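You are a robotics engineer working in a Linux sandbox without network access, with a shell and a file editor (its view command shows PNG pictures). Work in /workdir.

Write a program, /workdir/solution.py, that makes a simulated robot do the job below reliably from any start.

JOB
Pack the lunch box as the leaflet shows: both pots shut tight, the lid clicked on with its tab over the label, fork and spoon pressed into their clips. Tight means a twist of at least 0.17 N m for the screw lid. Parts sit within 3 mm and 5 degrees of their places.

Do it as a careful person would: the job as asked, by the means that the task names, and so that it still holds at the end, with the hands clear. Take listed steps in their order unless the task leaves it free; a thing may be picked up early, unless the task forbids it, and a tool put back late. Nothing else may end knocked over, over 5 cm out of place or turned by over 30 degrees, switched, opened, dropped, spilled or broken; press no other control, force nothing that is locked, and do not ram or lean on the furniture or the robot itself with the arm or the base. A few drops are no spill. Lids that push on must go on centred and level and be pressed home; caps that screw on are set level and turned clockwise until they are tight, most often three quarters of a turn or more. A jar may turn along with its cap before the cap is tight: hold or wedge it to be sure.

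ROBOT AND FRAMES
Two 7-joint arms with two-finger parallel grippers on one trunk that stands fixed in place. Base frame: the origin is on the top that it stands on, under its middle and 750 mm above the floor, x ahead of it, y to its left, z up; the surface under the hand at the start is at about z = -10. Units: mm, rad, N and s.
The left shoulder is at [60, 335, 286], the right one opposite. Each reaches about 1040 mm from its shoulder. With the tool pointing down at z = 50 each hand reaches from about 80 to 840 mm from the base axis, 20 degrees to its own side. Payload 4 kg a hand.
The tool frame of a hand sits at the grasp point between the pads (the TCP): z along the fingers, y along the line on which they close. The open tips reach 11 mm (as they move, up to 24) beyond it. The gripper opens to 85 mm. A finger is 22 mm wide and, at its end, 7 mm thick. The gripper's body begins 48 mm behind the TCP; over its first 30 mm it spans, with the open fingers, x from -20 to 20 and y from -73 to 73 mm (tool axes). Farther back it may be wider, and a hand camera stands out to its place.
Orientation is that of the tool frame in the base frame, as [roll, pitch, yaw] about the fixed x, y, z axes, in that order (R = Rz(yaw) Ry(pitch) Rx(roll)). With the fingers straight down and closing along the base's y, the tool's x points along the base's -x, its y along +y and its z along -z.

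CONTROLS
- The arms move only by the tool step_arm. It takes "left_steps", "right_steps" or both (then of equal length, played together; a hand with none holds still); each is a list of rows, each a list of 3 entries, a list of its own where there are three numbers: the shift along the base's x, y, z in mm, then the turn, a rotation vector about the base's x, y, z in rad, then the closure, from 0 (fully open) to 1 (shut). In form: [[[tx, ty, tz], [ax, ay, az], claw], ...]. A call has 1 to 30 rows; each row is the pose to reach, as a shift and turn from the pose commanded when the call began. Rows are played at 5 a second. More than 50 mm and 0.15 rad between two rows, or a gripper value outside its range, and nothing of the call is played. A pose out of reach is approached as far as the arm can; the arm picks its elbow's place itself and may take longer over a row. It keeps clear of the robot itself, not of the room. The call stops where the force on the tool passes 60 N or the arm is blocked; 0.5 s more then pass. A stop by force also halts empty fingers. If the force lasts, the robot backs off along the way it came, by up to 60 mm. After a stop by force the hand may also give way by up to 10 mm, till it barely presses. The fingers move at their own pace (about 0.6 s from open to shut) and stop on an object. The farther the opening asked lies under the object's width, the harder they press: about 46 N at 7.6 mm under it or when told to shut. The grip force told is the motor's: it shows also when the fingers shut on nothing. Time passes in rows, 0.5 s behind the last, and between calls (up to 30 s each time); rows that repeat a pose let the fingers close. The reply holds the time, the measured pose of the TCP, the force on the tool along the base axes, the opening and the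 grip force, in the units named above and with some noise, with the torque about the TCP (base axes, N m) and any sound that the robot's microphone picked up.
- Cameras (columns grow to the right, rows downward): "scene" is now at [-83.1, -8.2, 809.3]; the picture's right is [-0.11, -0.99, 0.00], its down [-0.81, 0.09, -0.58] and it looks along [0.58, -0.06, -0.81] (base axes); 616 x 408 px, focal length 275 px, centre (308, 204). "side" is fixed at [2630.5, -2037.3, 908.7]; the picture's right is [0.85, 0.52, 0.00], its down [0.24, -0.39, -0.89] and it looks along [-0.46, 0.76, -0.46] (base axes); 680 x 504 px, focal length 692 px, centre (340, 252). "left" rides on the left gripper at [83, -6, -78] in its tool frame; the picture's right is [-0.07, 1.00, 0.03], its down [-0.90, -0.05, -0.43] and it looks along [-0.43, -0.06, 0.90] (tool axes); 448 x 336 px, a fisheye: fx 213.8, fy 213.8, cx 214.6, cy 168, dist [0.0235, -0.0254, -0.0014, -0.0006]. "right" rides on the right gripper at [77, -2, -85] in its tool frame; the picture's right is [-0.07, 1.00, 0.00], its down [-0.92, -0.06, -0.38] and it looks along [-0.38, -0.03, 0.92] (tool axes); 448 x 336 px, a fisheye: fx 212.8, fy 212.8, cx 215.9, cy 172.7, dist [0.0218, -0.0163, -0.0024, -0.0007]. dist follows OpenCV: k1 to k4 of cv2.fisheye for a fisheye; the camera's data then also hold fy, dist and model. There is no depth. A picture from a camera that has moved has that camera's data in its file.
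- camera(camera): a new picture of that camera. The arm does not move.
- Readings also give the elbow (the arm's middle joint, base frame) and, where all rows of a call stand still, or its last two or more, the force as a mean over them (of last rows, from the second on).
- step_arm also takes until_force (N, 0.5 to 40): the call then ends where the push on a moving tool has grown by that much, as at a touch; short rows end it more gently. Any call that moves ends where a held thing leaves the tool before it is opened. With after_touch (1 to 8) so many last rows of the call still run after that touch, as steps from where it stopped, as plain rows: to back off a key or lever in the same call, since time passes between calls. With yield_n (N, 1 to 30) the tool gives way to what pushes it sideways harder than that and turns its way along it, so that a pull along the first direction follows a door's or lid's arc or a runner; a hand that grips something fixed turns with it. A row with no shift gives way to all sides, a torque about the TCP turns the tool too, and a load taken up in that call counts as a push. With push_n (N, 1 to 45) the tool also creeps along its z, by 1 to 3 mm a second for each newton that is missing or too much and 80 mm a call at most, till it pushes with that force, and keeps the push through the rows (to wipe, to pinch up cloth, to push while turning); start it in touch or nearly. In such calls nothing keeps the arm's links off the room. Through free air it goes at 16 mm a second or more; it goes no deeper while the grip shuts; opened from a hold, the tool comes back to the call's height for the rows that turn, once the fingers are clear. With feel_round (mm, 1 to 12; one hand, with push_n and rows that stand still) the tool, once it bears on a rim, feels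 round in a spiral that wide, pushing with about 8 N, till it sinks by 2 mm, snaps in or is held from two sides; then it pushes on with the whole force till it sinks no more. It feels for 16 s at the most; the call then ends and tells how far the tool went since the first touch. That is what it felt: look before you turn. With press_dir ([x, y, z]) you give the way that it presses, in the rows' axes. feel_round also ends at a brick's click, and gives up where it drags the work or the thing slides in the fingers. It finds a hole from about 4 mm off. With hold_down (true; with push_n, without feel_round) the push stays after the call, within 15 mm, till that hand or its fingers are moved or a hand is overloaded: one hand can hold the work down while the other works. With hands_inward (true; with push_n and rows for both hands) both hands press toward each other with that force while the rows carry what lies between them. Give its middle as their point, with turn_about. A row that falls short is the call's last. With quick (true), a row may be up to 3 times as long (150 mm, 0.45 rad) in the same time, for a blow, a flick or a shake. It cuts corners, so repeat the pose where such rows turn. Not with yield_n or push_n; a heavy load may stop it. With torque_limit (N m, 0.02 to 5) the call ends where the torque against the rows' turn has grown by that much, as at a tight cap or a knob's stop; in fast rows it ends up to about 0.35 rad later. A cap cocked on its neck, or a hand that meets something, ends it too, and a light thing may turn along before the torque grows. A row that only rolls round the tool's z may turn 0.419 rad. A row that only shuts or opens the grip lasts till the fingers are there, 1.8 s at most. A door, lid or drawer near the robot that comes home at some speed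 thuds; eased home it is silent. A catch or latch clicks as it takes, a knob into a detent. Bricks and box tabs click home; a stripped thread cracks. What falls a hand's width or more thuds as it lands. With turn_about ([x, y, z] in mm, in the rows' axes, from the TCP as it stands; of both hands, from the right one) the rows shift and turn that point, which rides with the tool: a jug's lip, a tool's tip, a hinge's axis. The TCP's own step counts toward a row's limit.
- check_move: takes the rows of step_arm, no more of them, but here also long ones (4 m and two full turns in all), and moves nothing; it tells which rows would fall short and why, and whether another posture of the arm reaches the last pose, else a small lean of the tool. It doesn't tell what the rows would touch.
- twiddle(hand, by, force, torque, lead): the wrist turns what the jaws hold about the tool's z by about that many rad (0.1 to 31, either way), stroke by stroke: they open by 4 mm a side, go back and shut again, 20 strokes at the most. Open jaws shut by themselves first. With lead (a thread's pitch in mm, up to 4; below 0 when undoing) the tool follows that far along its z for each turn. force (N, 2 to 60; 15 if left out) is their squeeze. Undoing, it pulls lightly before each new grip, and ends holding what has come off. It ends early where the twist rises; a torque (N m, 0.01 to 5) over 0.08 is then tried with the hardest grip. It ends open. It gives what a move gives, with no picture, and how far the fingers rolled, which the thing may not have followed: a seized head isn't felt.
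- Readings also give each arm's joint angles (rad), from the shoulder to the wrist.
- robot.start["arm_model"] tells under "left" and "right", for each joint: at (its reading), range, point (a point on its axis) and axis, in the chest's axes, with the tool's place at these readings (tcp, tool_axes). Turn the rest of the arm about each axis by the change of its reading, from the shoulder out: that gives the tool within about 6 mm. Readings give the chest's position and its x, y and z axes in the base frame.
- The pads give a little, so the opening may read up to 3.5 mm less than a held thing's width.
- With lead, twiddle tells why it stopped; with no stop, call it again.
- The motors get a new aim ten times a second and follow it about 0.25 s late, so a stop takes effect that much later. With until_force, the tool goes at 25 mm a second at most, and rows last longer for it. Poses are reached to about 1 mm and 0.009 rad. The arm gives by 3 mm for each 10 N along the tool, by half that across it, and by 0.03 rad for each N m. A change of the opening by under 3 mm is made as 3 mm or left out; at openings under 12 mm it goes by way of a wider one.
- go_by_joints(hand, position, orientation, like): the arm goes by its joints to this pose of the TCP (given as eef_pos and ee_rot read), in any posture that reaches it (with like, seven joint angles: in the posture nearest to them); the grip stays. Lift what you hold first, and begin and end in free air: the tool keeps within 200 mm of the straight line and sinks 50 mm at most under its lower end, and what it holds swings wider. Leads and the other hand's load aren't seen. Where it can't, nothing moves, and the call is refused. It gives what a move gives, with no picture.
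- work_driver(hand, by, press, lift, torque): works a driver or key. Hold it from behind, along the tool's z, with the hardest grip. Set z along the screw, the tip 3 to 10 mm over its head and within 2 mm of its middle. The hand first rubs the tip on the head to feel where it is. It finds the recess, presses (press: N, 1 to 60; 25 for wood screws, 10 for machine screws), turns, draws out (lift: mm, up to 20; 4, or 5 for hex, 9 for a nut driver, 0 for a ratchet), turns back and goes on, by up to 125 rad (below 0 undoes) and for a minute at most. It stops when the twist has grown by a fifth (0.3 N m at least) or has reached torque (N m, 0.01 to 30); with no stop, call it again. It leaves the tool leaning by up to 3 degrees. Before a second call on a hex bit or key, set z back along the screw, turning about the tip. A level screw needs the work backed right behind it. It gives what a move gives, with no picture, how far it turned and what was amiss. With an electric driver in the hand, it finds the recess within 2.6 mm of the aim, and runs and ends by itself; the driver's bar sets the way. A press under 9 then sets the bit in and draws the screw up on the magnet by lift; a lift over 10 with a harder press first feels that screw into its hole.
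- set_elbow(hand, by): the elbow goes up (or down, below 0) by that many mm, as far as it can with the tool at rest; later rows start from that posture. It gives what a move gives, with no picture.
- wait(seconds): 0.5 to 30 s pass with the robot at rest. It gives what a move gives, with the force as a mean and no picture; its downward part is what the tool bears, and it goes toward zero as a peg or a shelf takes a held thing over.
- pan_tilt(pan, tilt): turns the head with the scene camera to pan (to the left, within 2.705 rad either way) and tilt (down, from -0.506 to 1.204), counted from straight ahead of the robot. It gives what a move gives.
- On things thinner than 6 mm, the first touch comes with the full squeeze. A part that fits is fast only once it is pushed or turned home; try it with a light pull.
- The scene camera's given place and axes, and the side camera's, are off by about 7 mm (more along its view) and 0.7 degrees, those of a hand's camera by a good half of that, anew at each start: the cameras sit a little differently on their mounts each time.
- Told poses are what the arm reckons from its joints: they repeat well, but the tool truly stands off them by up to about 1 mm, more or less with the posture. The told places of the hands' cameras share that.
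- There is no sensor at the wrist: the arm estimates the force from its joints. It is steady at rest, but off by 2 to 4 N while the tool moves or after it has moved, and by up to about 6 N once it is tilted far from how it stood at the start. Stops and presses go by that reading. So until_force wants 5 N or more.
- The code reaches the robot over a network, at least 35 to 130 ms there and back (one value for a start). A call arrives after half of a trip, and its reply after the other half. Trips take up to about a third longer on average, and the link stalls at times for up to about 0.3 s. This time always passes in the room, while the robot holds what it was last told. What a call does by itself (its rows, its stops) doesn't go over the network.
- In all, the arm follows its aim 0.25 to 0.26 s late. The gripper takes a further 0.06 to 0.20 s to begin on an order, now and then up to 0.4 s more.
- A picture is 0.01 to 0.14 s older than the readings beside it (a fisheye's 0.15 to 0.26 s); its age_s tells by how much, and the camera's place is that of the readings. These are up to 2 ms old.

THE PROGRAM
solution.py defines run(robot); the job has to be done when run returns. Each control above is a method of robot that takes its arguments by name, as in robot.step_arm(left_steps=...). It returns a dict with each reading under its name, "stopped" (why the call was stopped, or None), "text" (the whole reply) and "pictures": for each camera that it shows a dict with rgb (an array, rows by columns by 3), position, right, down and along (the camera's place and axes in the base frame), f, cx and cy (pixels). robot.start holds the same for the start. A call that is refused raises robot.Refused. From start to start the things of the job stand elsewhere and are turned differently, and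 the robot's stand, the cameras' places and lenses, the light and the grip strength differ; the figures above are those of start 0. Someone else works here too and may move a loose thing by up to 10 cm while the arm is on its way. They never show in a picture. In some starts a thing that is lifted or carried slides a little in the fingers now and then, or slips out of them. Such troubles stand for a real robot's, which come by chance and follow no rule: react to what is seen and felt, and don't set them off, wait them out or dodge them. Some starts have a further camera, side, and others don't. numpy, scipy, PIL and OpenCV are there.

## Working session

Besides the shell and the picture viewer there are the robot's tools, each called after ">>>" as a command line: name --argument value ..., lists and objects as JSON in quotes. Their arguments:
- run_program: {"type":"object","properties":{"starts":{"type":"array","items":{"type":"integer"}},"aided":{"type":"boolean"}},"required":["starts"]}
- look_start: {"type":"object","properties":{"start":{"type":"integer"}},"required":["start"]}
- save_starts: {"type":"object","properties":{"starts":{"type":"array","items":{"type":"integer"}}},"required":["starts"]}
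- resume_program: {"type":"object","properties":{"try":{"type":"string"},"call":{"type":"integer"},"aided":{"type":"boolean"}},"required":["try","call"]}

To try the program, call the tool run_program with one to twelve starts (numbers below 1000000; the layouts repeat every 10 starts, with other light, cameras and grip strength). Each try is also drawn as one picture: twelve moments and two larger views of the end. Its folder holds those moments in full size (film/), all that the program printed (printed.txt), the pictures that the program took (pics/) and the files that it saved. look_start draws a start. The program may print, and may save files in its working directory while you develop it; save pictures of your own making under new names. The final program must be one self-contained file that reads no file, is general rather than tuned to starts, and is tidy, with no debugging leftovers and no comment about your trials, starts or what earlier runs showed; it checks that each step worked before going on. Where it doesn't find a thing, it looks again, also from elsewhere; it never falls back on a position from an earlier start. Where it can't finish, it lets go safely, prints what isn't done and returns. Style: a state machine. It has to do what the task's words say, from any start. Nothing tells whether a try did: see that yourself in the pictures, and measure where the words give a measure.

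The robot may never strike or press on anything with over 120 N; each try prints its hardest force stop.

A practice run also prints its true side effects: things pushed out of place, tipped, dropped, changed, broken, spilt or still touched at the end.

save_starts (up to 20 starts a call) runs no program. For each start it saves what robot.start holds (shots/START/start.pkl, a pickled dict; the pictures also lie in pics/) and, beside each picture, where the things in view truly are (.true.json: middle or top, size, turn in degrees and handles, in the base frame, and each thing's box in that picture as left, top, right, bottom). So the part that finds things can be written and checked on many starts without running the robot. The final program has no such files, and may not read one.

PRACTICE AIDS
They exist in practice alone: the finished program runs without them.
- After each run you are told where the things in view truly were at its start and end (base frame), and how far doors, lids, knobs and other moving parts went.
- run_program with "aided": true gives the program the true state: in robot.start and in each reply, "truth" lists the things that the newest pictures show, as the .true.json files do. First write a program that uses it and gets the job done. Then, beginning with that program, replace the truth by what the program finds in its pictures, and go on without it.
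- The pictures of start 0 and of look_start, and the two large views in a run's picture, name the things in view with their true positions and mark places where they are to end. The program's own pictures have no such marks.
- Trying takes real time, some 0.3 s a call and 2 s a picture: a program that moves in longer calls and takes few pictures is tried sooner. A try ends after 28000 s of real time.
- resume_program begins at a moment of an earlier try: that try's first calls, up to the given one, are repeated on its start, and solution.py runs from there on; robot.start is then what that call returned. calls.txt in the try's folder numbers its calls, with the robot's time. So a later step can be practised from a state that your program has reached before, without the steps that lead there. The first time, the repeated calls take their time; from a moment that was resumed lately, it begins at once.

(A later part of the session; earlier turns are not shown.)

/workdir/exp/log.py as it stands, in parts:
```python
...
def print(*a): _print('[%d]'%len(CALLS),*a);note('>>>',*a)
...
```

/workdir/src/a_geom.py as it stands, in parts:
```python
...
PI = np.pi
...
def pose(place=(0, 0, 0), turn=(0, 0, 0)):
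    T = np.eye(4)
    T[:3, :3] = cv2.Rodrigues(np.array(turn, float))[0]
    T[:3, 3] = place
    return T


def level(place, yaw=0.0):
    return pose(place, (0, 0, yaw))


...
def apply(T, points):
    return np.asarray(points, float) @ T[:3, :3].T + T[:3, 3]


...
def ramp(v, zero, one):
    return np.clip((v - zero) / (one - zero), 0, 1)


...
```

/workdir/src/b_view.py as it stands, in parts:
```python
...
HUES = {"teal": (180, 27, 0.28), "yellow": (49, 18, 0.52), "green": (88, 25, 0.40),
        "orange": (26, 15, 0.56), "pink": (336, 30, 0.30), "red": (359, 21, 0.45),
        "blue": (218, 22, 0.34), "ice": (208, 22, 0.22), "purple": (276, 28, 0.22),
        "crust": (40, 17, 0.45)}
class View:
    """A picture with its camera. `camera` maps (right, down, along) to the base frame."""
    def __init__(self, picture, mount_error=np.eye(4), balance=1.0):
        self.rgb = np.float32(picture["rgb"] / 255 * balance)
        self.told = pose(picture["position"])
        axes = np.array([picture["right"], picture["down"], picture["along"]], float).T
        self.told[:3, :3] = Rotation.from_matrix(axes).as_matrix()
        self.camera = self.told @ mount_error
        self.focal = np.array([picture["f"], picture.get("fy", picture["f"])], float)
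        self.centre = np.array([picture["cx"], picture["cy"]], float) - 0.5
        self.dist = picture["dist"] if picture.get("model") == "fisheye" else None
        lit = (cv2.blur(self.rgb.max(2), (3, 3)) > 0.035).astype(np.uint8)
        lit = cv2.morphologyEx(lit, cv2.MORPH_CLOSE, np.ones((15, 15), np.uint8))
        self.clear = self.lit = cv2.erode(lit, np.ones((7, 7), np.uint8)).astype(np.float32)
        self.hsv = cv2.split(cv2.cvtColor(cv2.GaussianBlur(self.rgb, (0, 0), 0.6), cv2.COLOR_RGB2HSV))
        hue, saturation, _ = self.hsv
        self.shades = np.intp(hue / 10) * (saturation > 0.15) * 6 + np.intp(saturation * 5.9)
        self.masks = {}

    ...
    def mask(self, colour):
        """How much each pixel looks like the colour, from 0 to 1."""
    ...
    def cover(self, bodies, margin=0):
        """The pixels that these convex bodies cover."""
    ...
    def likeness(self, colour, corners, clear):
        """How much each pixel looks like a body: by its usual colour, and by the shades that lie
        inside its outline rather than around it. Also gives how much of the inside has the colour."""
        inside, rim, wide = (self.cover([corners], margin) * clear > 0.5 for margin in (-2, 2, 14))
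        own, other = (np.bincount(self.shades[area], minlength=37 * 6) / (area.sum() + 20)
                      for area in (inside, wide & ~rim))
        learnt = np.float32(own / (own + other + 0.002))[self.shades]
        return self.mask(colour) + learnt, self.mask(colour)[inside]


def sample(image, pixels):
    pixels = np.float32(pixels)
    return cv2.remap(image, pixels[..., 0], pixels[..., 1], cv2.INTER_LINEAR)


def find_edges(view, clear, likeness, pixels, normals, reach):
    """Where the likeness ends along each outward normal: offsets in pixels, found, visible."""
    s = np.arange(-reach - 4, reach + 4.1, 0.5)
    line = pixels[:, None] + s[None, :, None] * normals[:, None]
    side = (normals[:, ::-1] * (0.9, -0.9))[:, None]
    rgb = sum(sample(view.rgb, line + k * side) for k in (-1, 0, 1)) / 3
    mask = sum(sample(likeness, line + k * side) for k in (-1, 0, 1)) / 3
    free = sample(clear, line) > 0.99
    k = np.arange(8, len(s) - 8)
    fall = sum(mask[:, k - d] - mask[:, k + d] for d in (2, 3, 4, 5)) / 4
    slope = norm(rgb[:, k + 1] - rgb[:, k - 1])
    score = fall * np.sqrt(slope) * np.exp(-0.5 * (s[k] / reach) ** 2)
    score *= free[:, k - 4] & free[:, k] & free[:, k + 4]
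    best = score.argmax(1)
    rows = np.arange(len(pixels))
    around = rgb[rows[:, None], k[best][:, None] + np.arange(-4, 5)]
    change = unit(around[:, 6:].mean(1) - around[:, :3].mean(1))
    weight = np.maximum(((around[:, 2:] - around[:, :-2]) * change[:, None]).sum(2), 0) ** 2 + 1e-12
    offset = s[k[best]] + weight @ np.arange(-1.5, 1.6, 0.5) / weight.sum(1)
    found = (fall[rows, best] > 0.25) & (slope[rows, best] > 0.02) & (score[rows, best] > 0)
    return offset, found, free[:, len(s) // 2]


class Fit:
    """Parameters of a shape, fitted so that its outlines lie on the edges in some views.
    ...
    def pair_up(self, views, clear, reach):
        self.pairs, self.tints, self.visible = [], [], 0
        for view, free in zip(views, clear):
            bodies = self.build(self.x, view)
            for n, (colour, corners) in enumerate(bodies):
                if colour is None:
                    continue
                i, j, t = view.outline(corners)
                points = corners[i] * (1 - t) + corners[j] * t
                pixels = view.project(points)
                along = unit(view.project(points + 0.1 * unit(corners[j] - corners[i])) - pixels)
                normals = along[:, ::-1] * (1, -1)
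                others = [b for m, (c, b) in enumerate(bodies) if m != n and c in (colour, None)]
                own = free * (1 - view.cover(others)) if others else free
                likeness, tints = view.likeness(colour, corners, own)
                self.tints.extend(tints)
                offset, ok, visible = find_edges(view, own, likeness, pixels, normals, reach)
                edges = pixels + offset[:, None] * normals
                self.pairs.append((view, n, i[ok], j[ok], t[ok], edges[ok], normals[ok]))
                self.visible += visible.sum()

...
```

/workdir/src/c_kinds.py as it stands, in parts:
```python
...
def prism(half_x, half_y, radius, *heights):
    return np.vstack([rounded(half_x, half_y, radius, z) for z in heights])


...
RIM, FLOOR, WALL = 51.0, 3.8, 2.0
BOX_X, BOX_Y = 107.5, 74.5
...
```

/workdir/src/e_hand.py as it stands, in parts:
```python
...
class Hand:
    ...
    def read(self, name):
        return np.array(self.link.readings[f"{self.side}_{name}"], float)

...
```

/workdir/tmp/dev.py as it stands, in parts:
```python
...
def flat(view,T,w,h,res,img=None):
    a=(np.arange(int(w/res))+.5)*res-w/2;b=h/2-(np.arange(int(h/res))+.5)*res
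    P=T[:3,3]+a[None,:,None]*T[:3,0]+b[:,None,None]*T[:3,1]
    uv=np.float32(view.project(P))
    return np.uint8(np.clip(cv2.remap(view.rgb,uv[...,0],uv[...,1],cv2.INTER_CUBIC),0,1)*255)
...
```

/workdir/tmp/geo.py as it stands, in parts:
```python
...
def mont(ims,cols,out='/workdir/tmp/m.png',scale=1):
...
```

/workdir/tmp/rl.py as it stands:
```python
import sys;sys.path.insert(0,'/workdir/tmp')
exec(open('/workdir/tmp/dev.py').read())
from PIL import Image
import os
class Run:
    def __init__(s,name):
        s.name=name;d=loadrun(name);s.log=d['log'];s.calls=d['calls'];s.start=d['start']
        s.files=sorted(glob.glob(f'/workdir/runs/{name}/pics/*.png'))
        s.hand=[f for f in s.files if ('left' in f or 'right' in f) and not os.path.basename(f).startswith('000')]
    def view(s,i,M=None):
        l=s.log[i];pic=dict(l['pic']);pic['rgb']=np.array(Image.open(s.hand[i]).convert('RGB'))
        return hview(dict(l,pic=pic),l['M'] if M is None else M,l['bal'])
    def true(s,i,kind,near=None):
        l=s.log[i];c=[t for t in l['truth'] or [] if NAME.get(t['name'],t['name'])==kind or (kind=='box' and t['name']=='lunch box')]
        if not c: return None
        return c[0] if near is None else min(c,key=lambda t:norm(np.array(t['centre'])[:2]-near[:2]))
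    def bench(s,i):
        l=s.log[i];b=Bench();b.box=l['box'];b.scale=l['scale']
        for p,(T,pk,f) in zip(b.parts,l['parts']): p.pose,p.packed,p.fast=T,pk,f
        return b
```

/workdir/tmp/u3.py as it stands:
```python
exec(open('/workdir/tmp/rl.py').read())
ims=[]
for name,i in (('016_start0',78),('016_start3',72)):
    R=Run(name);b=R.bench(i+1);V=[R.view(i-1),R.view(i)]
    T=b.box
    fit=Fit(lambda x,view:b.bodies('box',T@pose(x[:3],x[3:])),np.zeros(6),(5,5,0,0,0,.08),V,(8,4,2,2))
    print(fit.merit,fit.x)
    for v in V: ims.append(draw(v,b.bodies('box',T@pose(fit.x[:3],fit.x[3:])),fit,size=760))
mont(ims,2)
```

View /workdir/tmp/m.png

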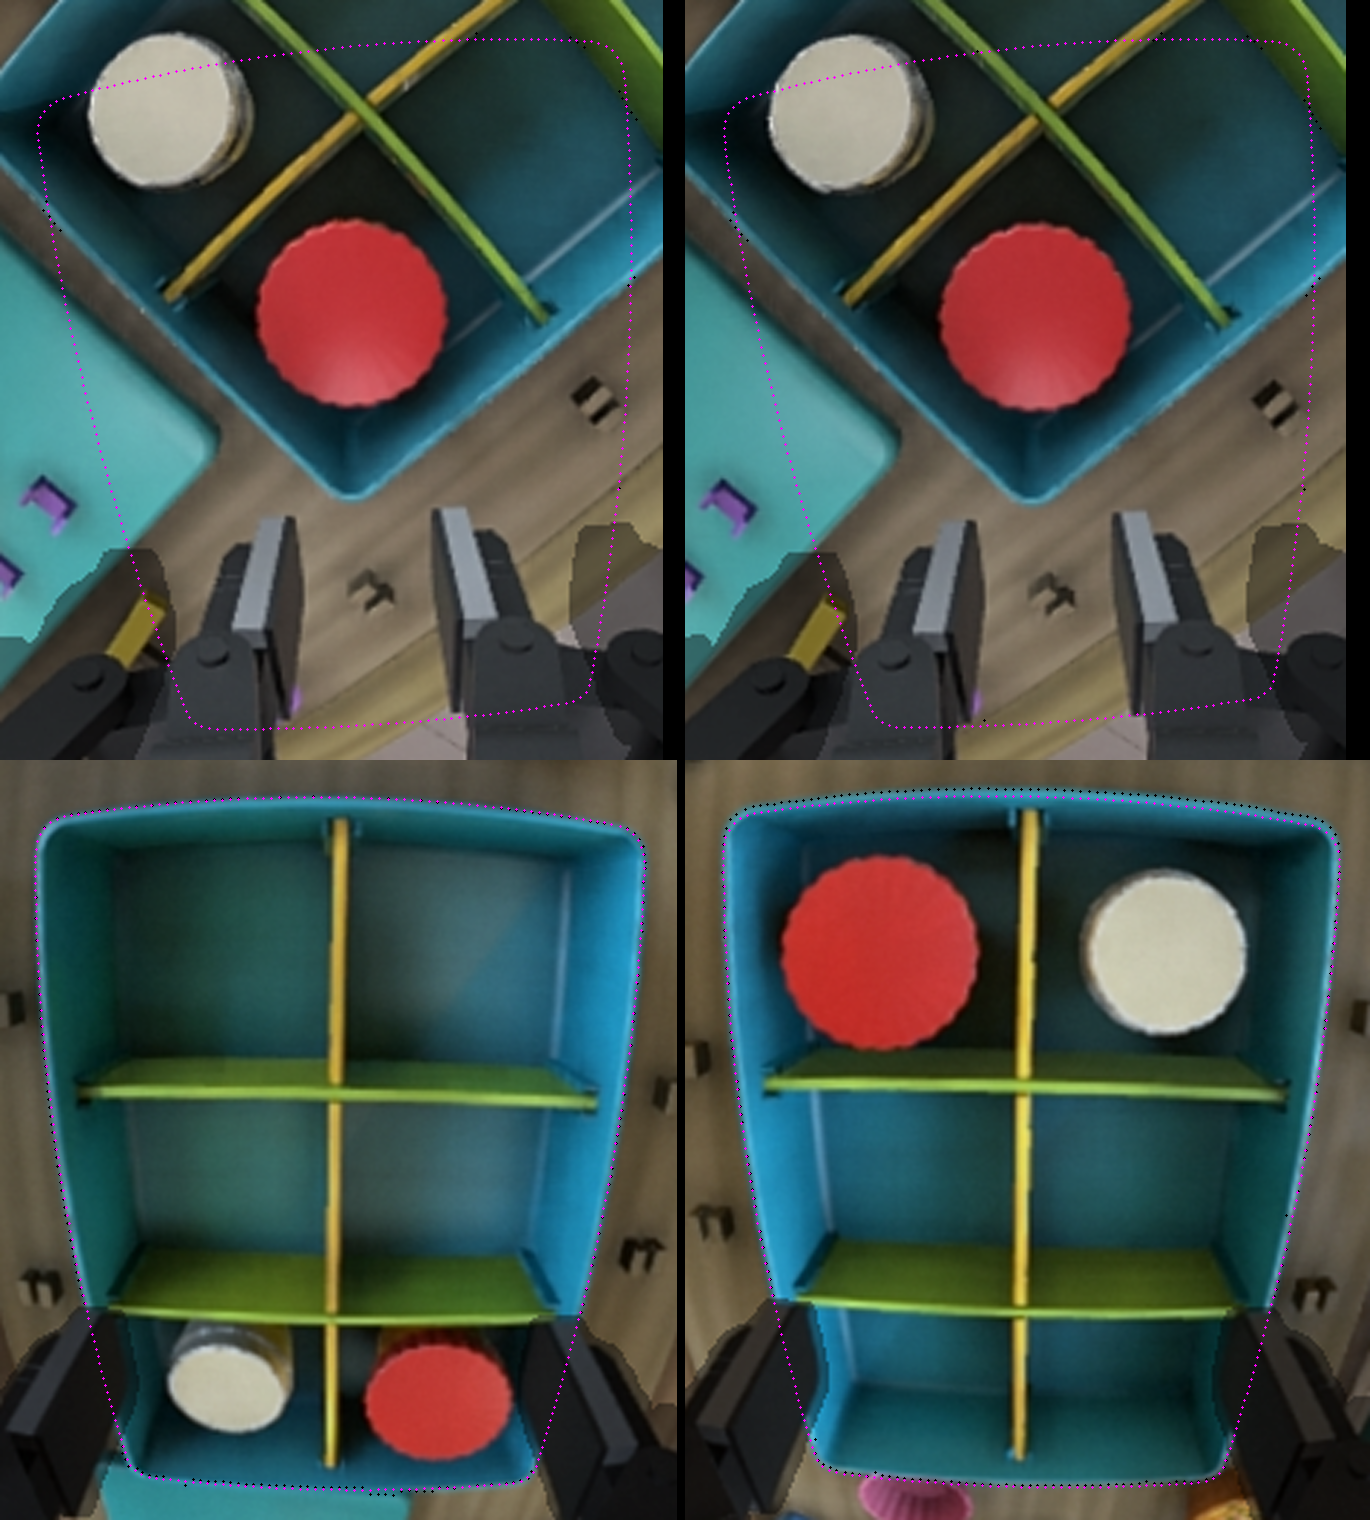

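```bash
cd /workdir && sed -i "s|s.files=sorted(glob.glob(f'/workdir/runs/{name}/pics/\*.png'))|s.files=sorted(glob.glob(f'/workdir/runs/{name}/pics/*.png'),key=lambda f:int(os.path.basename(f).split('_')[0]))|" tmp/rl.py && cat > tmp/u4.py <<'EOF'
exec(open('/workdir/tmp/rl.py').read())
for name in ('016_start0','016_start3','016_start6','016_start11'):
    R=Run(name);L=R.log;print(name,L[-1]['scale'],[t['size'] for t in R.start if 'divider' in t['name'] or 'box' in t['name']])
    I=[i for i in range(1,len(L)-1) if L[i]['state']=='check' and L[i+1]['state']!='check'][:12:3]
    for i in I:
        b=R.bench(i+1);T=b.box;s=''
        for j in (i-1,i):
            V=[R.view(j)]
            fit=Fit(lambda x,view:[('teal',apply(T@level((x[0],x[1],0),x[2]/57.3),prism(BOX_X*b.scale+x[3],BOX_Y*b.scale+x[4],8,0,RIM*b.scale)))],np.zeros(5),(5,5,5,3,3),V,(8,4,3,3))
            s+=' | %.2f %s'%(fit.merit,fit.x.round(2))
        print(i,L[i]['side'][0],s)
EOF
python tmp/u4.py; python tmp/u3.py
```

```text
016_start0 1.0022554825342624 [[209.0, 3.0, 38.0], [143.0, 3.0, 38.0], [143.0, 3.0, 38.0], [223.0, 164.0, 28.0]]
44 r  | 0.96 [ 0.53  1.08 -0.17  0.97  0.94] | 0.96 [ 1.7   0.56 -0.09  1.73  0.9 ]
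65 r  | 0.96 [ 0.07 -0.61  0.03  1.72  0.85] | 0.95 [-0.76  0.61  0.02  0.81  0.87]
78 r  | 0.97 [-0.49  0.9   0.15  1.56  0.83] | 0.86 [-1.83  1.04  0.05  1.86  1.45]
91 r  | 0.90 [-0.7  -0.04 -0.1   0.75  0.73] | 0.96 [ 0.13 -0.11 -0.69  1.77  0.94]
016_start3 1.0568758986544065 [[220.0, 3.0, 40.0], [150.0, 3.0, 40.0], [150.0, 3.0, 40.0], [235.0, 173.0, 30.0]]
29 l  | 0.99 [-0.55  0.21  0.1  -1.42 -0.22] | 0.95 [ 1.06 -0.06  0.08 -1.4  -0.2 ]
51 l  | 0.97 [ 1.68 -0.08 -0.03 -1.76 -0.39] | 0.99 [-0.7  -0.62  0.23 -1.75 -0.97]
69 l  | 0.99 [0.29 0.19 0.15 0.27 0.22] | 0.94 [ 0.31 -0.38  0.3  -1.34 -0.18]
78 r  | 0.98 [ 0.69  0.2  -0.1  -0.66  0.37] | 0.96 [-0.28 -0.02  0.06  0.84  0.29]
016_start6 1.0009150226280044 [[208.0, 3.0, 38.0], [142.0, 3.0, 38.0], [142.0, 3.0, 38.0], [222.0, 163.0, 28.0]]
29 l  | 0.98 [-0.56  0.09 -0.05 -0.92 -0.14] | 0.90 [ 0.15 -1.3   0.02 -0.43 -1.22]
51 r  | 0.83 [ 0.95  0.11 -0.13 -0.89  0.  ] | 0.95 [-1.02 -1.03  0.06 -0.97 -1.13]
68 r  | 0.93 [-0.98 -0.57  0.24 -0.89 -1.08] | 0.77 [ 0.74 -1.26  0.17 -0.65 -0.93]
84 r  | 0.81 [ 0.99  0.16 -0.1  -0.73 -0.03] | 0.97 [-1.29 -1.33 -0.16 -1.04 -1.14]
016_start11 1.0137988451635147 [[212.0, 3.0, 38.0], [145.0, 3.0, 38.0], [145.0, 3.0, 38.0], [226.0, 167.0, 29.0]]
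29 l  | 0.97 [-1.49  0.41  0.07 -1.84 -0.38] | 0.91 [-0.07 -1.95 -0.03 -0.15 -1.93]
52 r  | 0.96 [-1.56  0.74 -0.06  1.6   0.69] | 0.91 [-0.94  0.86 -0.06  0.73  0.91]
69 r  | 0.95 [ 0.93 -0.07  0.13  1.1   0.19] | 0.98 [-0.42 -0.3  -0.24 -0.43  0.19]
82 r  | 0.96 [-0.31 -0.88  0.01  0.79  0.97] | 0.95 [-1.47 -0.01 -0.01  1.49  0.64]
0.5943775100401606 [-0.    0.02  0.    0.    0.    0.  ]
0.8213592233009709 [ 0. -0.  0.  0.  0. -0.]
```

View /workdir/tmp/m.png

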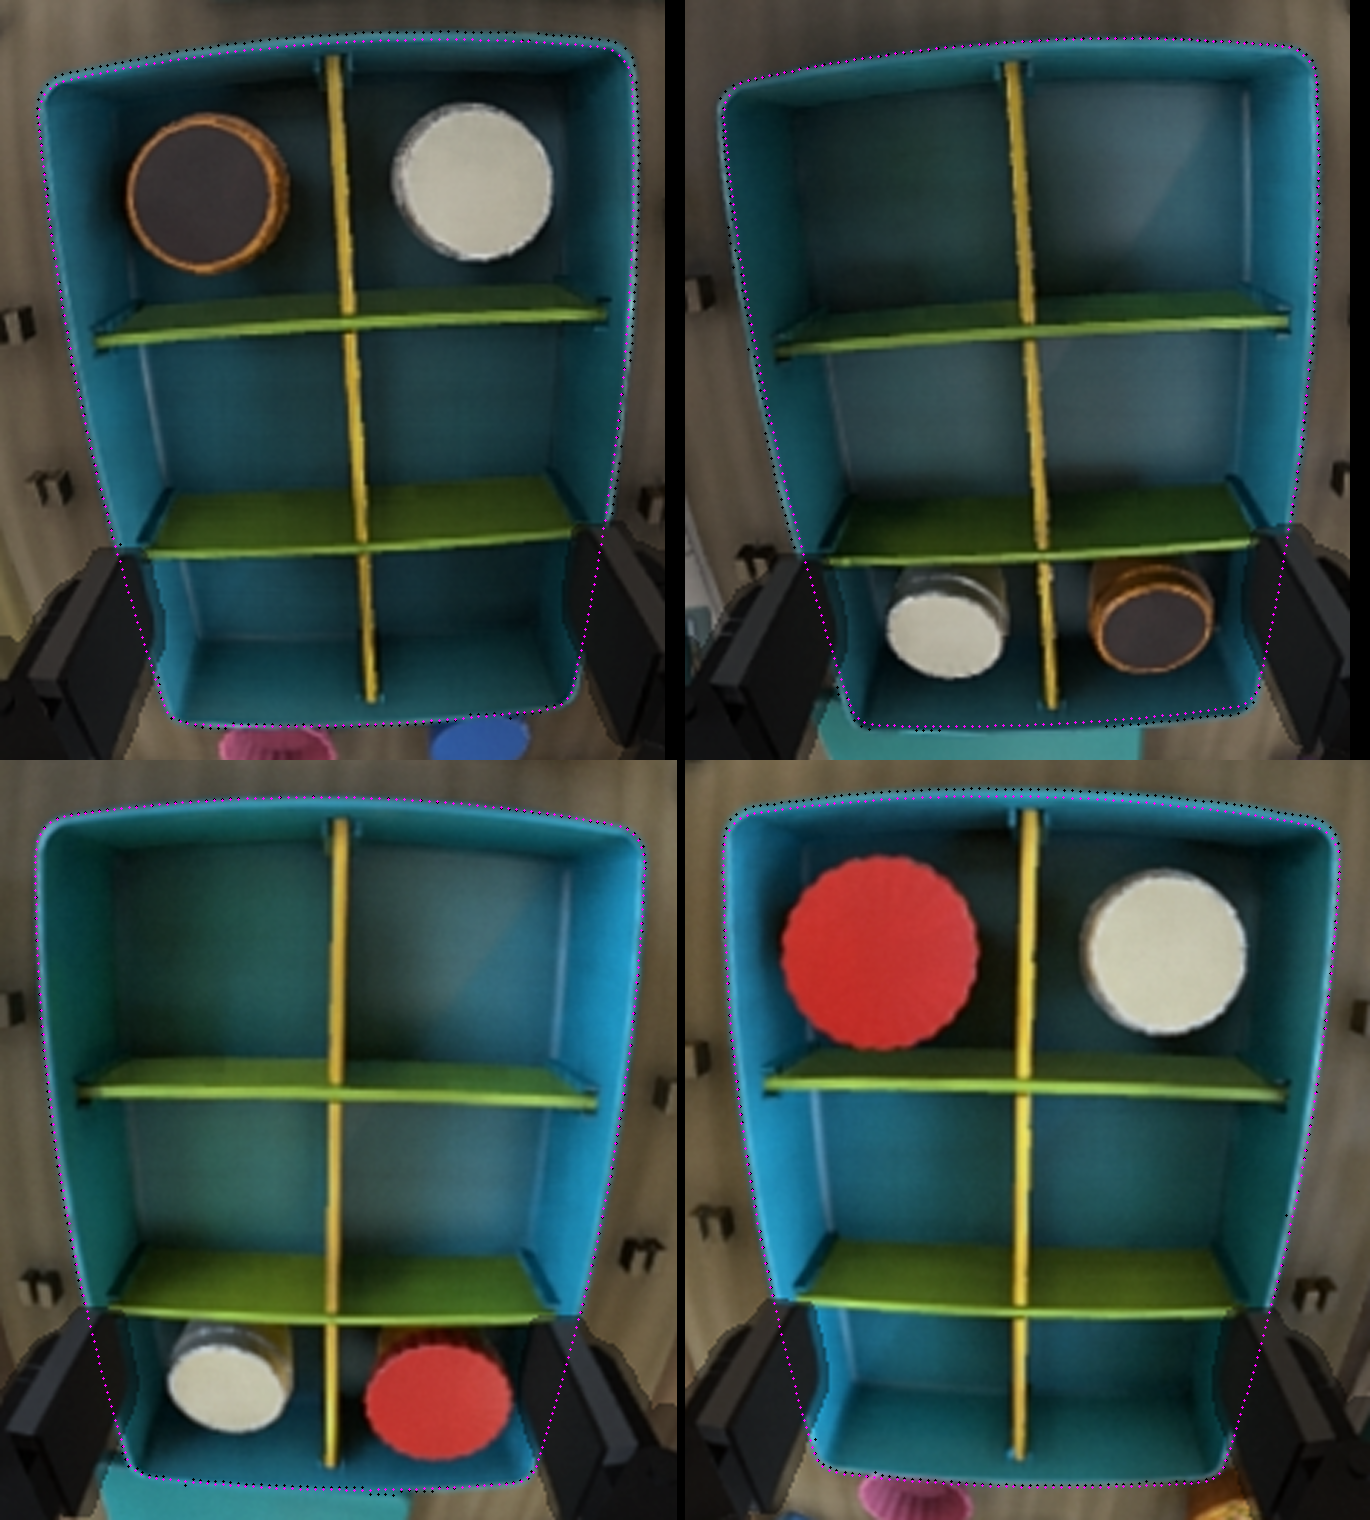

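```bash
cd /workdir && cat tmp/bench_fit.py | head -50; cat > tmp/u5.py <<'EOF'
exec(open('/workdir/tmp/rl.py').read())
mode=sys.argv[1]
def likeness(self, colour, corners, clear):
    inside, rim, wide = (self.cover([corners], margin) * clear > 0.5 for margin in (-2, 2 if mode!='c' else 3, 14))
    own, other = (np.bincount(self.shades[area], minlength=37 * 6) / (area.sum() + 20) for area in (inside, wide & ~rim))
    learnt = np.float32((own+0.001) / (own + other + 0.002))[self.shades]
    if mode=='b': return 2*self.mask(colour), self.mask(colour)[inside]
    if mode=='d':
        r,g,b=cv2.split(self.rgb);return np.float32(2*ramp((b+g-2*r)/(b+g+2*r+.05),-0.02,0.12)), self.mask(colour)[inside]
    return self.mask(colour) + learnt, self.mask(colour)[inside]
View.likeness=likeness
for name in ('016_start0','016_start3','016_start6','016_start11'):
    R=Run(name);L=R.log;X={}
    I=[i for i in range(1,len(L)-1) if L[i]['state']=='check' and L[i+1]['state']!='check'][:16]
    for i in I:
        b=R.bench(i+1);T=b.box;s=''
        for j in (i-1,i):
            V=[R.view(j)]
            fit=Fit(lambda x,view:[('teal',apply(T@level((x[0],x[1],0),x[2]/57.3),prism(BOX_X*b.scale+x[3],BOX_Y*b.scale+x[4],8,0,RIM*b.scale)))],np.zeros(5),(5,5,5,3,3),V,(8,4,3,3))
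            X.setdefault(L[i]['side'],[]).append(np.r_[fit.merit,fit.x[3:]])
    for s in X: print(name,s,len(X[s]),np.mean(X[s],0),np.std(X[s],0))
EOF
for m in a b; do (python tmp/u5.py $m > tmp/o_$m.txt &) ; done; sleep 45; for m in c d; do (python tmp/u5.py $m > tmp/o_$m.txt &) ; done; sleep 45; tail -n 9 tmp/o_[a-d].txt
```

```text
from dev import *
import dev,collections
CAL=pickle.load(open('cal2.pkl','rb'))
def load():
  C=[]
  for r in RUNS:
    D=loadrun(r);b=Bench();b.box=D['box'];b.scale=D['scale'];V=[];G={}
    for s in('left','right'):
        LL=[l for l in D['log'] if l['side']==s];G[s]=g=grey([hview(LL[k],CAL[r,s]) for k in range(4)]);V+=[hview(LL[k],CAL[r,s],g) for k in range(4)]
    TT=[truepose(t,b.scale) for t in D['truth']];C=[]
    for l in D['log']:
        k=NAME.get(l['tag'],l['tag'])
        if k in SHAPES:
            P=min((P for kk,P in TT if kk==k),key=lambda P:norm((P-l['tcp'])[:2,3]))
            C.append((r,b,k,P,[hview(l,CAL[r,l['side']],G[l['side']])],k))
            if 'divider' in k: C.append((r,b,k,P,sorted(V,key=lambda v:-v.sight(P[:3,3]))[:4],k+' hi'))
    yield from C
def bench(n=3):
  R=collections.defaultdict(list);rng=np.random.default_rng(0);t=0;c=0
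  for r,b,k,P,V,tag in load():
    m0,T0=b.refine(k,P,V)
    if m0<.25 : print('lost',r,tag,round(m0,2));continue
    for i in range(n):
        a=rng.uniform(0,7);T=nudged(T0,np.r_[3.5*np.cos(a),3.5*np.sin(a),0,0,0,rng.normal()*.015*bool(HANDLING[k].period)])
        t0=time.time();m,T=b.refine(k,T,V);t+=time.time()-t0;c+=len(V)
        R[tag].append((m0,norm((T0-P)[:2,3]),norm((T-T0)[:2,3]),m))
  for k in sorted(R):
    X=np.array(R[k]);print(f'{k:17s} merit',np.percentile(X[:,0],[0,50]),'err',np.percentile(X[:,1],[50,100]),'conv',np.percentile(X[:,2],[50,90,100]),'>0.7: %d/%d'%((X[:,2]>.7).sum(),len(X)))
  print('ms per view',1000*t/c)
if __name__=='__main__':
    mode=sys.argv[1]
    if mode!='base':
        w=float(sys.argv[2])
        def likeness(self, colour, corners, clear):
            inside, rim, wide = (self.cover([corners], margin) * clear > 0.5 for margin in (-2, 2, 14))
            sh=self.shades//7 if mode=='hs' else self.shades
            own, other = (np.bincount(sh[area], minlength=37 * 42) / (area.sum() + 20) for area in (inside, wide & ~rim))
            return self.mask(colour) + w*np.float32(own / (own + other + 0.002))[sh], self.mask(colour)[inside]
        View.likeness=likeness
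    bench()
==> tmp/o_a.txt <==
016_start0 right 32 [0.94 1.37 0.95] [0.03 0.48 0.16]
016_start3 left 14 [ 0.97 -1.09 -0.29] [0.02 0.63 0.27]
016_start3 right 18 [ 0.98 -0.03  0.2 ] [0.01 0.65 0.16]
016_start6 left 6 [ 0.94 -0.8  -0.71] [0.04 0.22 0.61]
016_start6 right 26 [ 0.87 -0.76 -0.54] [0.07 0.21 0.53]
016_start11 left 2 [ 0.95 -0.86 -1.14] [0.05 0.71 0.76]
016_start11 right 30 [0.97 0.92 0.53] [0.02 0.57 0.19]

==> tmp/o_b.txt <==
016_start0 right 32 [0.89 1.41 0.91] [0.06 0.39 0.15]
016_start3 left 14 [ 0.92 -1.06 -0.32] [0.07 0.55 0.27]
016_start3 right 18 [0.91 0.16 0.16] [0.07 0.41 0.16]
016_start6 left 6 [ 0.89 -0.82 -0.72] [0.07 0.18 0.61]
016_start6 right 26 [ 0.87 -0.82 -1.07] [0.07 0.19 0.1 ]
016_start11 left 2 [ 0.91 -1.7  -1.17] [0.06 0.1  0.78]
016_start11 right 30 [0.9  0.61 0.51] [0.06 0.69 0.18]

==> tmp/o_c.txt <==
016_start0 right 32 [0.94 1.38 0.95] [0.03 0.48 0.16]
016_start3 left 14 [ 0.97 -1.09 -0.29] [0.02 0.63 0.27]
016_start3 right 18 [ 0.98 -0.03  0.2 ] [0.01 0.65 0.16]
016_start6 left 6 [ 0.94 -0.79 -0.71] [0.04 0.21 0.61]
016_start6 right 26 [ 0.86 -0.75 -0.54] [0.07 0.21 0.53]
016_start11 left 2 [ 0.95 -0.86 -1.13] [0.05 0.7  0.76]
016_start11 right 30 [0.97 0.92 0.53] [0.02 0.57 0.19]

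==> tmp/o_d.txt <==
016_start0 right 32 [0.88 1.53 0.96] [0.06 0.39 0.15]
016_start3 left 14 [ 0.92 -0.7  -0.28] [0.08 0.44 0.27]
016_start3 right 18 [0.92 0.47 0.22] [0.08 0.33 0.16]
016_start6 left 6 [ 0.9  -0.57 -0.39] [0.09 0.17 0.37]
016_start6 right 26 [ 0.91 -0.65 -0.01] [0.07 0.19 0.1 ]
016_start11 left 2 [ 0.93 -1.08 -0.41] [0.06 0.15 0.07]
016_start11 right 30 [0.92 1.05 0.53] [0.08 0.42 0.19]
```

```bash
cd /workdir && cat > tmp/u6.py <<'EOF'
exec(open('/workdir/tmp/rl.py').read())
ims=[]
for name,i in (('016_start6',84),('016_start6',29),('016_start11',29),('016_start3',51),('016_start0',78)):
    R=Run(name);b=R.bench(i+1);v=R.view(i)
    for k,(half,out) in enumerate(((BOX_X,BOX_Y),(BOX_Y,BOX_X))*2):
        T=b.box@level((0,0,RIM*b.scale),k*PI/2)@pose((0,out*b.scale,0))
        im=flat(v,T,64,24,0.2);im[60,::8]=(255,0,255);ims.append(im)
mont(ims,4)
EOF
python tmp/u6.py
```

```text
(no output)
```

View /workdir/tmp/m.png

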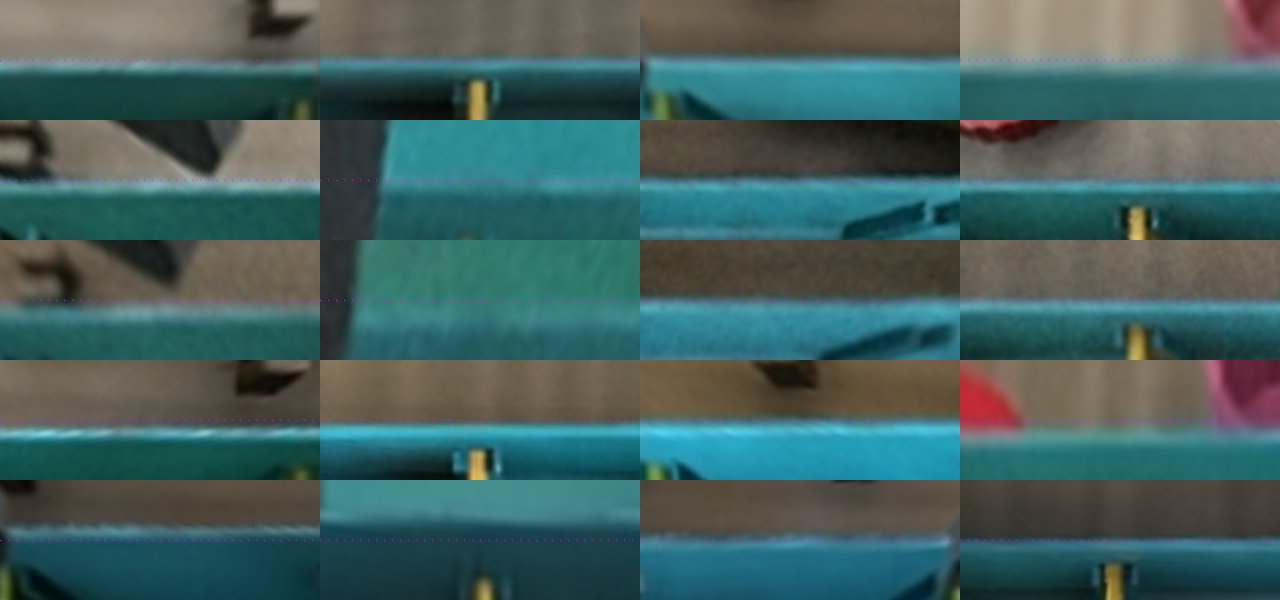

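```bash
cd /workdir && cat > tmp/u5.py <<'EOF'
exec(open('/workdir/tmp/rl.py').read())
K=float(sys.argv[1])
def likeness(self, colour, corners, clear):
    inside, rim, wide = (self.cover([corners], margin) * clear > 0.5 for margin in (-2, 2, 14))
    own, other = (np.bincount(self.shades[area], minlength=37 * 6) / (area.sum() + 20) for area in (inside, wide & ~rim))
    learnt = np.float32((own+0.001) / (own + other + 0.002))[self.shades]
    return self.mask(colour) + learnt, self.mask(colour)[inside]
View.likeness=likeness
for name in ('016_start0','016_start3','016_start6','016_start11'):
    R=Run(name);L=R.log;X={}
    I=[i for i in range(1,len(L)-1) if L[i]['state']=='check' and L[i+1]['state']!='check'][:16]
    for i in I:
        b=R.bench(i+1);T=b.box;s=''
        for j in (i-1,i):
            V=[R.view(j)];V[0].rgb=V[0].rgb-np.float32(K*(V[0].rgb@[.299,.587,.114])[...,None])
            fit=Fit(lambda x,view:[('teal',apply(T@level((x[0],x[1],0),x[2]/57.3),prism(BOX_X*b.scale+x[3],BOX_Y*b.scale+x[4],8,0,RIM*b.scale)))],np.zeros(5),(5,5,5,3,3),V,(8,4,3,3))
            X.setdefault(L[i]['side'],[]).append(np.r_[fit.merit,fit.x[3:]])
    for s in X: print(name,s,len(X[s]),np.mean(X[s],0),np.std(X[s],0))
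EOF
time (for m in 1 0.7; do python tmp/u5.py $m > tmp/o_$m.txt & done; wait); tail -n 9 tmp/o_1.txt tmp/o_0.7.txt
```

```text
==> tmp/o_1.txt <==
016_start0 right 32 [0.93 1.77 1.01] [0.07 0.45 0.16]
016_start3 left 14 [ 0.95 -0.63 -0.14] [0.05 0.43 0.27]
016_start3 right 18 [0.96 0.49 0.31] [0.05 0.25 0.17]
016_start6 left 6 [ 0.95 -0.13 -0.06] [0.05 0.18 0.16]
016_start6 right 26 [0.93 0.25 0.08] [0.07 0.22 0.1 ]
016_start11 left 2 [ 0.95 -0.99 -0.45] [0.04 0.05 0.2 ]
016_start11 right 30 [0.95 1.2  0.71] [0.05 0.3  0.18]

==> tmp/o_0.7.txt <==
016_start0 right 32 [0.95 1.58 1.03] [0.05 0.45 0.16]
016_start3 left 14 [ 0.96 -0.59 -0.17] [0.04 0.43 0.26]
016_start3 right 18 [0.96 0.21 0.29] [0.05 0.51 0.17]
016_start6 left 6 [ 0.93 -0.25 -0.17] [0.07 0.2  0.21]
016_start6 right 26 [0.92 0.04 0.05] [0.07 0.24 0.1 ]
016_start11 left 2 [ 0.95 -0.72 -0.48] [0.04 0.26 0.18]
016_start11 right 30 [0.99 1.3  0.67] [0.01 0.3  0.18]
real	0m8.621s
user	0m16.422s
sys	0m0.476s
```

```bash
cd /workdir && python - <<'EOF'
import re
s=open('src/b_view.py').read()
s=s.replace("learnt = np.float32(own / (own + other + 0.002))[self.shades]","learnt = np.float32((own + 0.001) / (own + other + 0.002))[self.shades]")
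s=s.replace('''def find_edges(view, clear, likeness, pixels, normals, reach):''','''def find_edges(image, clear, likeness, pixels, normals, reach):''')
s=s.replace("sample(view.rgb, line + k * side)","sample(image, line + k * side)")
s=s.replace("offset, ok, visible = find_edges(view, own, likeness, pixels, normals, reach)","image = view.tints if colour in HUES else view.rgb\n                offset, ok, visible = find_edges(image, own, likeness, pixels, normals, reach)")
s=s.replace('''        self.told = pose(picture["position"])''','''        self.tints = self.rgb - KK * cv2.cvtColor(self.rgb, cv2.COLOR_RGB2GRAY)[..., None]
        self.told = pose(picture["position"])''')
open('src/b_view.py','w').write(s)
EOF
cd tmp; cat > u7.py <<'EOF'
import dev,sys;dev.KK=float(sys.argv[1])
import bench_fit;bench_fit.bench()
EOF
for m in 0 0.85; do python u7.py $m > o_$m.txt & done; wait; for m in 0.6 1; do python u7.py $m > o_$m.txt & done; wait; tail -n 22 o_0.txt o_0.6.txt o_0.85.txt o_1.txt
```

```text
==> o_0.txt <==
lost 005_start3 quiche 0.07
baking cup        merit [0.99 1.  ] err [0.64 1.31] conv [0.01 0.01 0.02] >0.7: 0/60
box lid           merit [0.67 0.91] err [1.08 1.75] conv [0.01 0.02 0.03] >0.7: 0/30
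clementine        merit [0.75 0.95] err [0.69 1.36] conv [0.01 0.02 0.05] >0.7: 0/30
dip pot           merit [0.63 0.89] err [0.63 1.36] conv [0.01 0.02 0.11] >0.7: 0/30
fork              merit [0.98 1.  ] err [0.9  1.29] conv [0.02 0.05 0.06] >0.7: 0/30
ice pack          merit [0.92 0.98] err [0.48 1.31] conv [0. 0. 0.] >0.7: 0/30
long divider      merit [0.98 1.  ] err [0.79 1.48] conv [0.05 0.22 0.3 ] >0.7: 0/30
long divider hi   merit [0.84 0.9 ] err [0.63 1.42] conv [0.04 0.22 0.45] >0.7: 0/30
quiche            merit [0.87 0.99] err [0.66 1.87] conv [0.01 0.02 0.03] >0.7: 0/57
raisin pot        merit [0.62 0.81] err [0.67 1.26] conv [0.01 0.02 0.05] >0.7: 0/30
screw lid         merit [0.97 1.  ] err [1.01 1.77] conv [0.01 0.02 0.02] >0.7: 0/30
short divider     merit [0.98 1.  ] err [0.91 1.86] conv [0.01 0.03 0.04] >0.7: 0/60
short divider hi  merit [0.9  0.98] err [0.83 1.53] conv [0.02 0.08 0.16] >0.7: 0/60
snap lid          merit [0.8  0.85] err [0.78 1.56] conv [0.01 0.02 0.05] >0.7: 0/30
spoon             merit [0.91 0.93] err [0.85 1.47] conv [0.02 0.06 0.14] >0.7: 0/30
ms per view 20.554845620796815

==> o_0.6.txt <==
lost 005_start3 quiche 0.08
baking cup        merit [1. 1.] err [0.63 1.3 ] conv [0.01 0.01 0.02] >0.7: 0/60
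box lid           merit [0.73 0.94] err [1.03 1.62] conv [0.01 0.02 0.02] >0.7: 0/30
clementine        merit [0.82 0.97] err [0.67 1.3 ] conv [0.01 0.03 0.05] >0.7: 0/30
dip pot           merit [0.63 0.89] err [0.63 1.36] conv [0.01 0.02 0.11] >0.7: 0/30
fork              merit [0.98 0.99] err [0.91 1.36] conv [0.02 0.05 0.06] >0.7: 0/30
ice pack          merit [0.9  0.98] err [0.47 1.29] conv [0.   0.   0.01] >0.7: 0/30
long divider      merit [0.95 1.  ] err [0.97 1.39] conv [0.09 0.34 0.44] >0.7: 0/30
long divider hi   merit [0.78 0.88] err [0.64 1.3 ] conv [0.04 0.16 0.3 ] >0.7: 0/30
quiche            merit [0.87 1.  ] err [0.64 1.63] conv [0.01 0.02 0.03] >0.7: 0/57
raisin pot        merit [0.64 0.83] err [0.68 1.32] conv [0.01 0.03 0.07] >0.7: 0/30
screw lid         merit [0.98 1.  ] err [0.9  1.69] conv [0.01 0.02 0.03] >0.7: 0/30
short divider     merit [0.99 1.  ] err [0.92 1.85] conv [0.02 0.03 0.05] >0.7: 0/60
short divider hi  merit [0.96 0.99] err [0.87 1.49] conv [0.03 0.08 0.16] >0.7: 0/60
snap lid          merit [0.85 0.98] err [0.77 1.48] conv [0.01 0.01 0.02] >0.7: 0/30
spoon             merit [0.9  0.92] err [0.91 1.47] conv [0.02 0.04 0.05] >0.7: 0/30
ms per view 24.098341895118267

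==> o_0.85.txt <==
lost 005_start3 quiche 0.07
baking cup        merit [0.97 1.  ] err [0.63 1.24] conv [0.01 0.01 0.03] >0.7: 0/60
box lid           merit [0.75 0.94] err [0.96 1.54] conv [0.01 0.02 0.04] >0.7: 0/30
clementine        merit [0.89 0.98] err [0.66 1.27] conv [0.01 0.06 0.1 ] >0.7: 0/30
dip pot           merit [0.63 0.89] err [0.63 1.36] conv [0.01 0.02 0.11] >0.7: 0/30
fork              merit [0.96 0.97] err [0.89 1.38] conv [0.03 0.06 0.06] >0.7: 0/30
ice pack          merit [0.87 0.99] err [0.47 1.27] conv [0.   0.01 0.01] >0.7: 0/30
long divider      merit [0.91 0.99] err [1.03 1.42] conv [0.08 0.35 0.54] >0.7: 0/30
long divider hi   merit [0.8  0.92] err [0.6  1.24] conv [0.03 0.1  0.84] >0.7: 1/30
quiche            merit [0.86 1.  ] err [0.69 1.58] conv [0.01 0.01 0.02] >0.7: 0/57
raisin pot        merit [0.62 0.81] err [0.71 1.45] conv [0.01 0.02 0.03] >0.7: 0/30
screw lid         merit [0.98 1.  ] err [0.86 1.65] conv [0.01 0.02 0.02] >0.7: 0/30
short divider     merit [0.89 1.  ] err [0.95 1.97] conv [0.02 0.07 0.11] >0.7: 0/60
short divider hi  merit [0.87 0.99] err [0.84 1.5 ] conv [0.03 0.07 0.12] >0.7: 0/60
snap lid          merit [0.91 1.  ] err [0.77 1.44] conv [0.01 0.01 0.02] >0.7: 0/30
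spoon             merit [0.89 0.92] err [0.93 1.47] conv [0.02 0.05 0.05] >0.7: 0/30
ms per view 20.60889713510675

==> o_1.txt <==
lost 005_start3 quiche 0.07
baking cup        merit [0.95 1.  ] err [0.62 1.23] conv [0.01 0.02 0.03] >0.7: 0/60
box lid           merit [0.76 0.94] err [0.97 1.48] conv [0.01 0.02 0.03] >0.7: 0/30
clementine        merit [0.87 0.98] err [0.66 1.27] conv [0.01 0.03 0.06] >0.7: 0/30
dip pot           merit [0.63 0.89] err [0.63 1.36] conv [0.01 0.02 0.11] >0.7: 0/30
fork              merit [0.96 0.98] err [0.91 1.36] conv [0.03 0.05 0.06] >0.7: 0/30
ice pack          merit [0.85 0.98] err [0.47 1.24] conv [0.   0.01 0.01] >0.7: 0/30
long divider      merit [0.91 1.  ] err [0.97 1.42] conv [0.07 0.31 0.36] >0.7: 0/30
long divider hi   merit [0.83 0.94] err [0.6  1.27] conv [0.05 0.12 0.55] >0.7: 0/30
quiche            merit [0.86 1.  ] err [0.7  1.59] conv [0.01 0.01 0.03] >0.7: 0/57
raisin pot        merit [0.62 0.81] err [0.7  1.49] conv [0.01 0.02 0.07] >0.7: 0/30
screw lid         merit [0.98 1.  ] err [0.84 1.63] conv [0.01 0.02 0.02] >0.7: 0/30
short divider     merit [0.89 1.  ] err [0.93 1.98] conv [0.02 0.04 0.11] >0.7: 0/60
short divider hi  merit [0.88 0.99] err [0.85 1.45] conv [0.03 0.08 0.1 ] >0.7: 0/60
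snap lid          merit [0.91 1.  ] err [0.77 1.4 ] conv [0.01 0.02 0.02] >0.7: 0/30
spoon             merit [0.89 0.91] err [0.89 1.47] conv [0.02 0.04 0.06] >0.7: 0/30
ms per view 23.492259363974295
```

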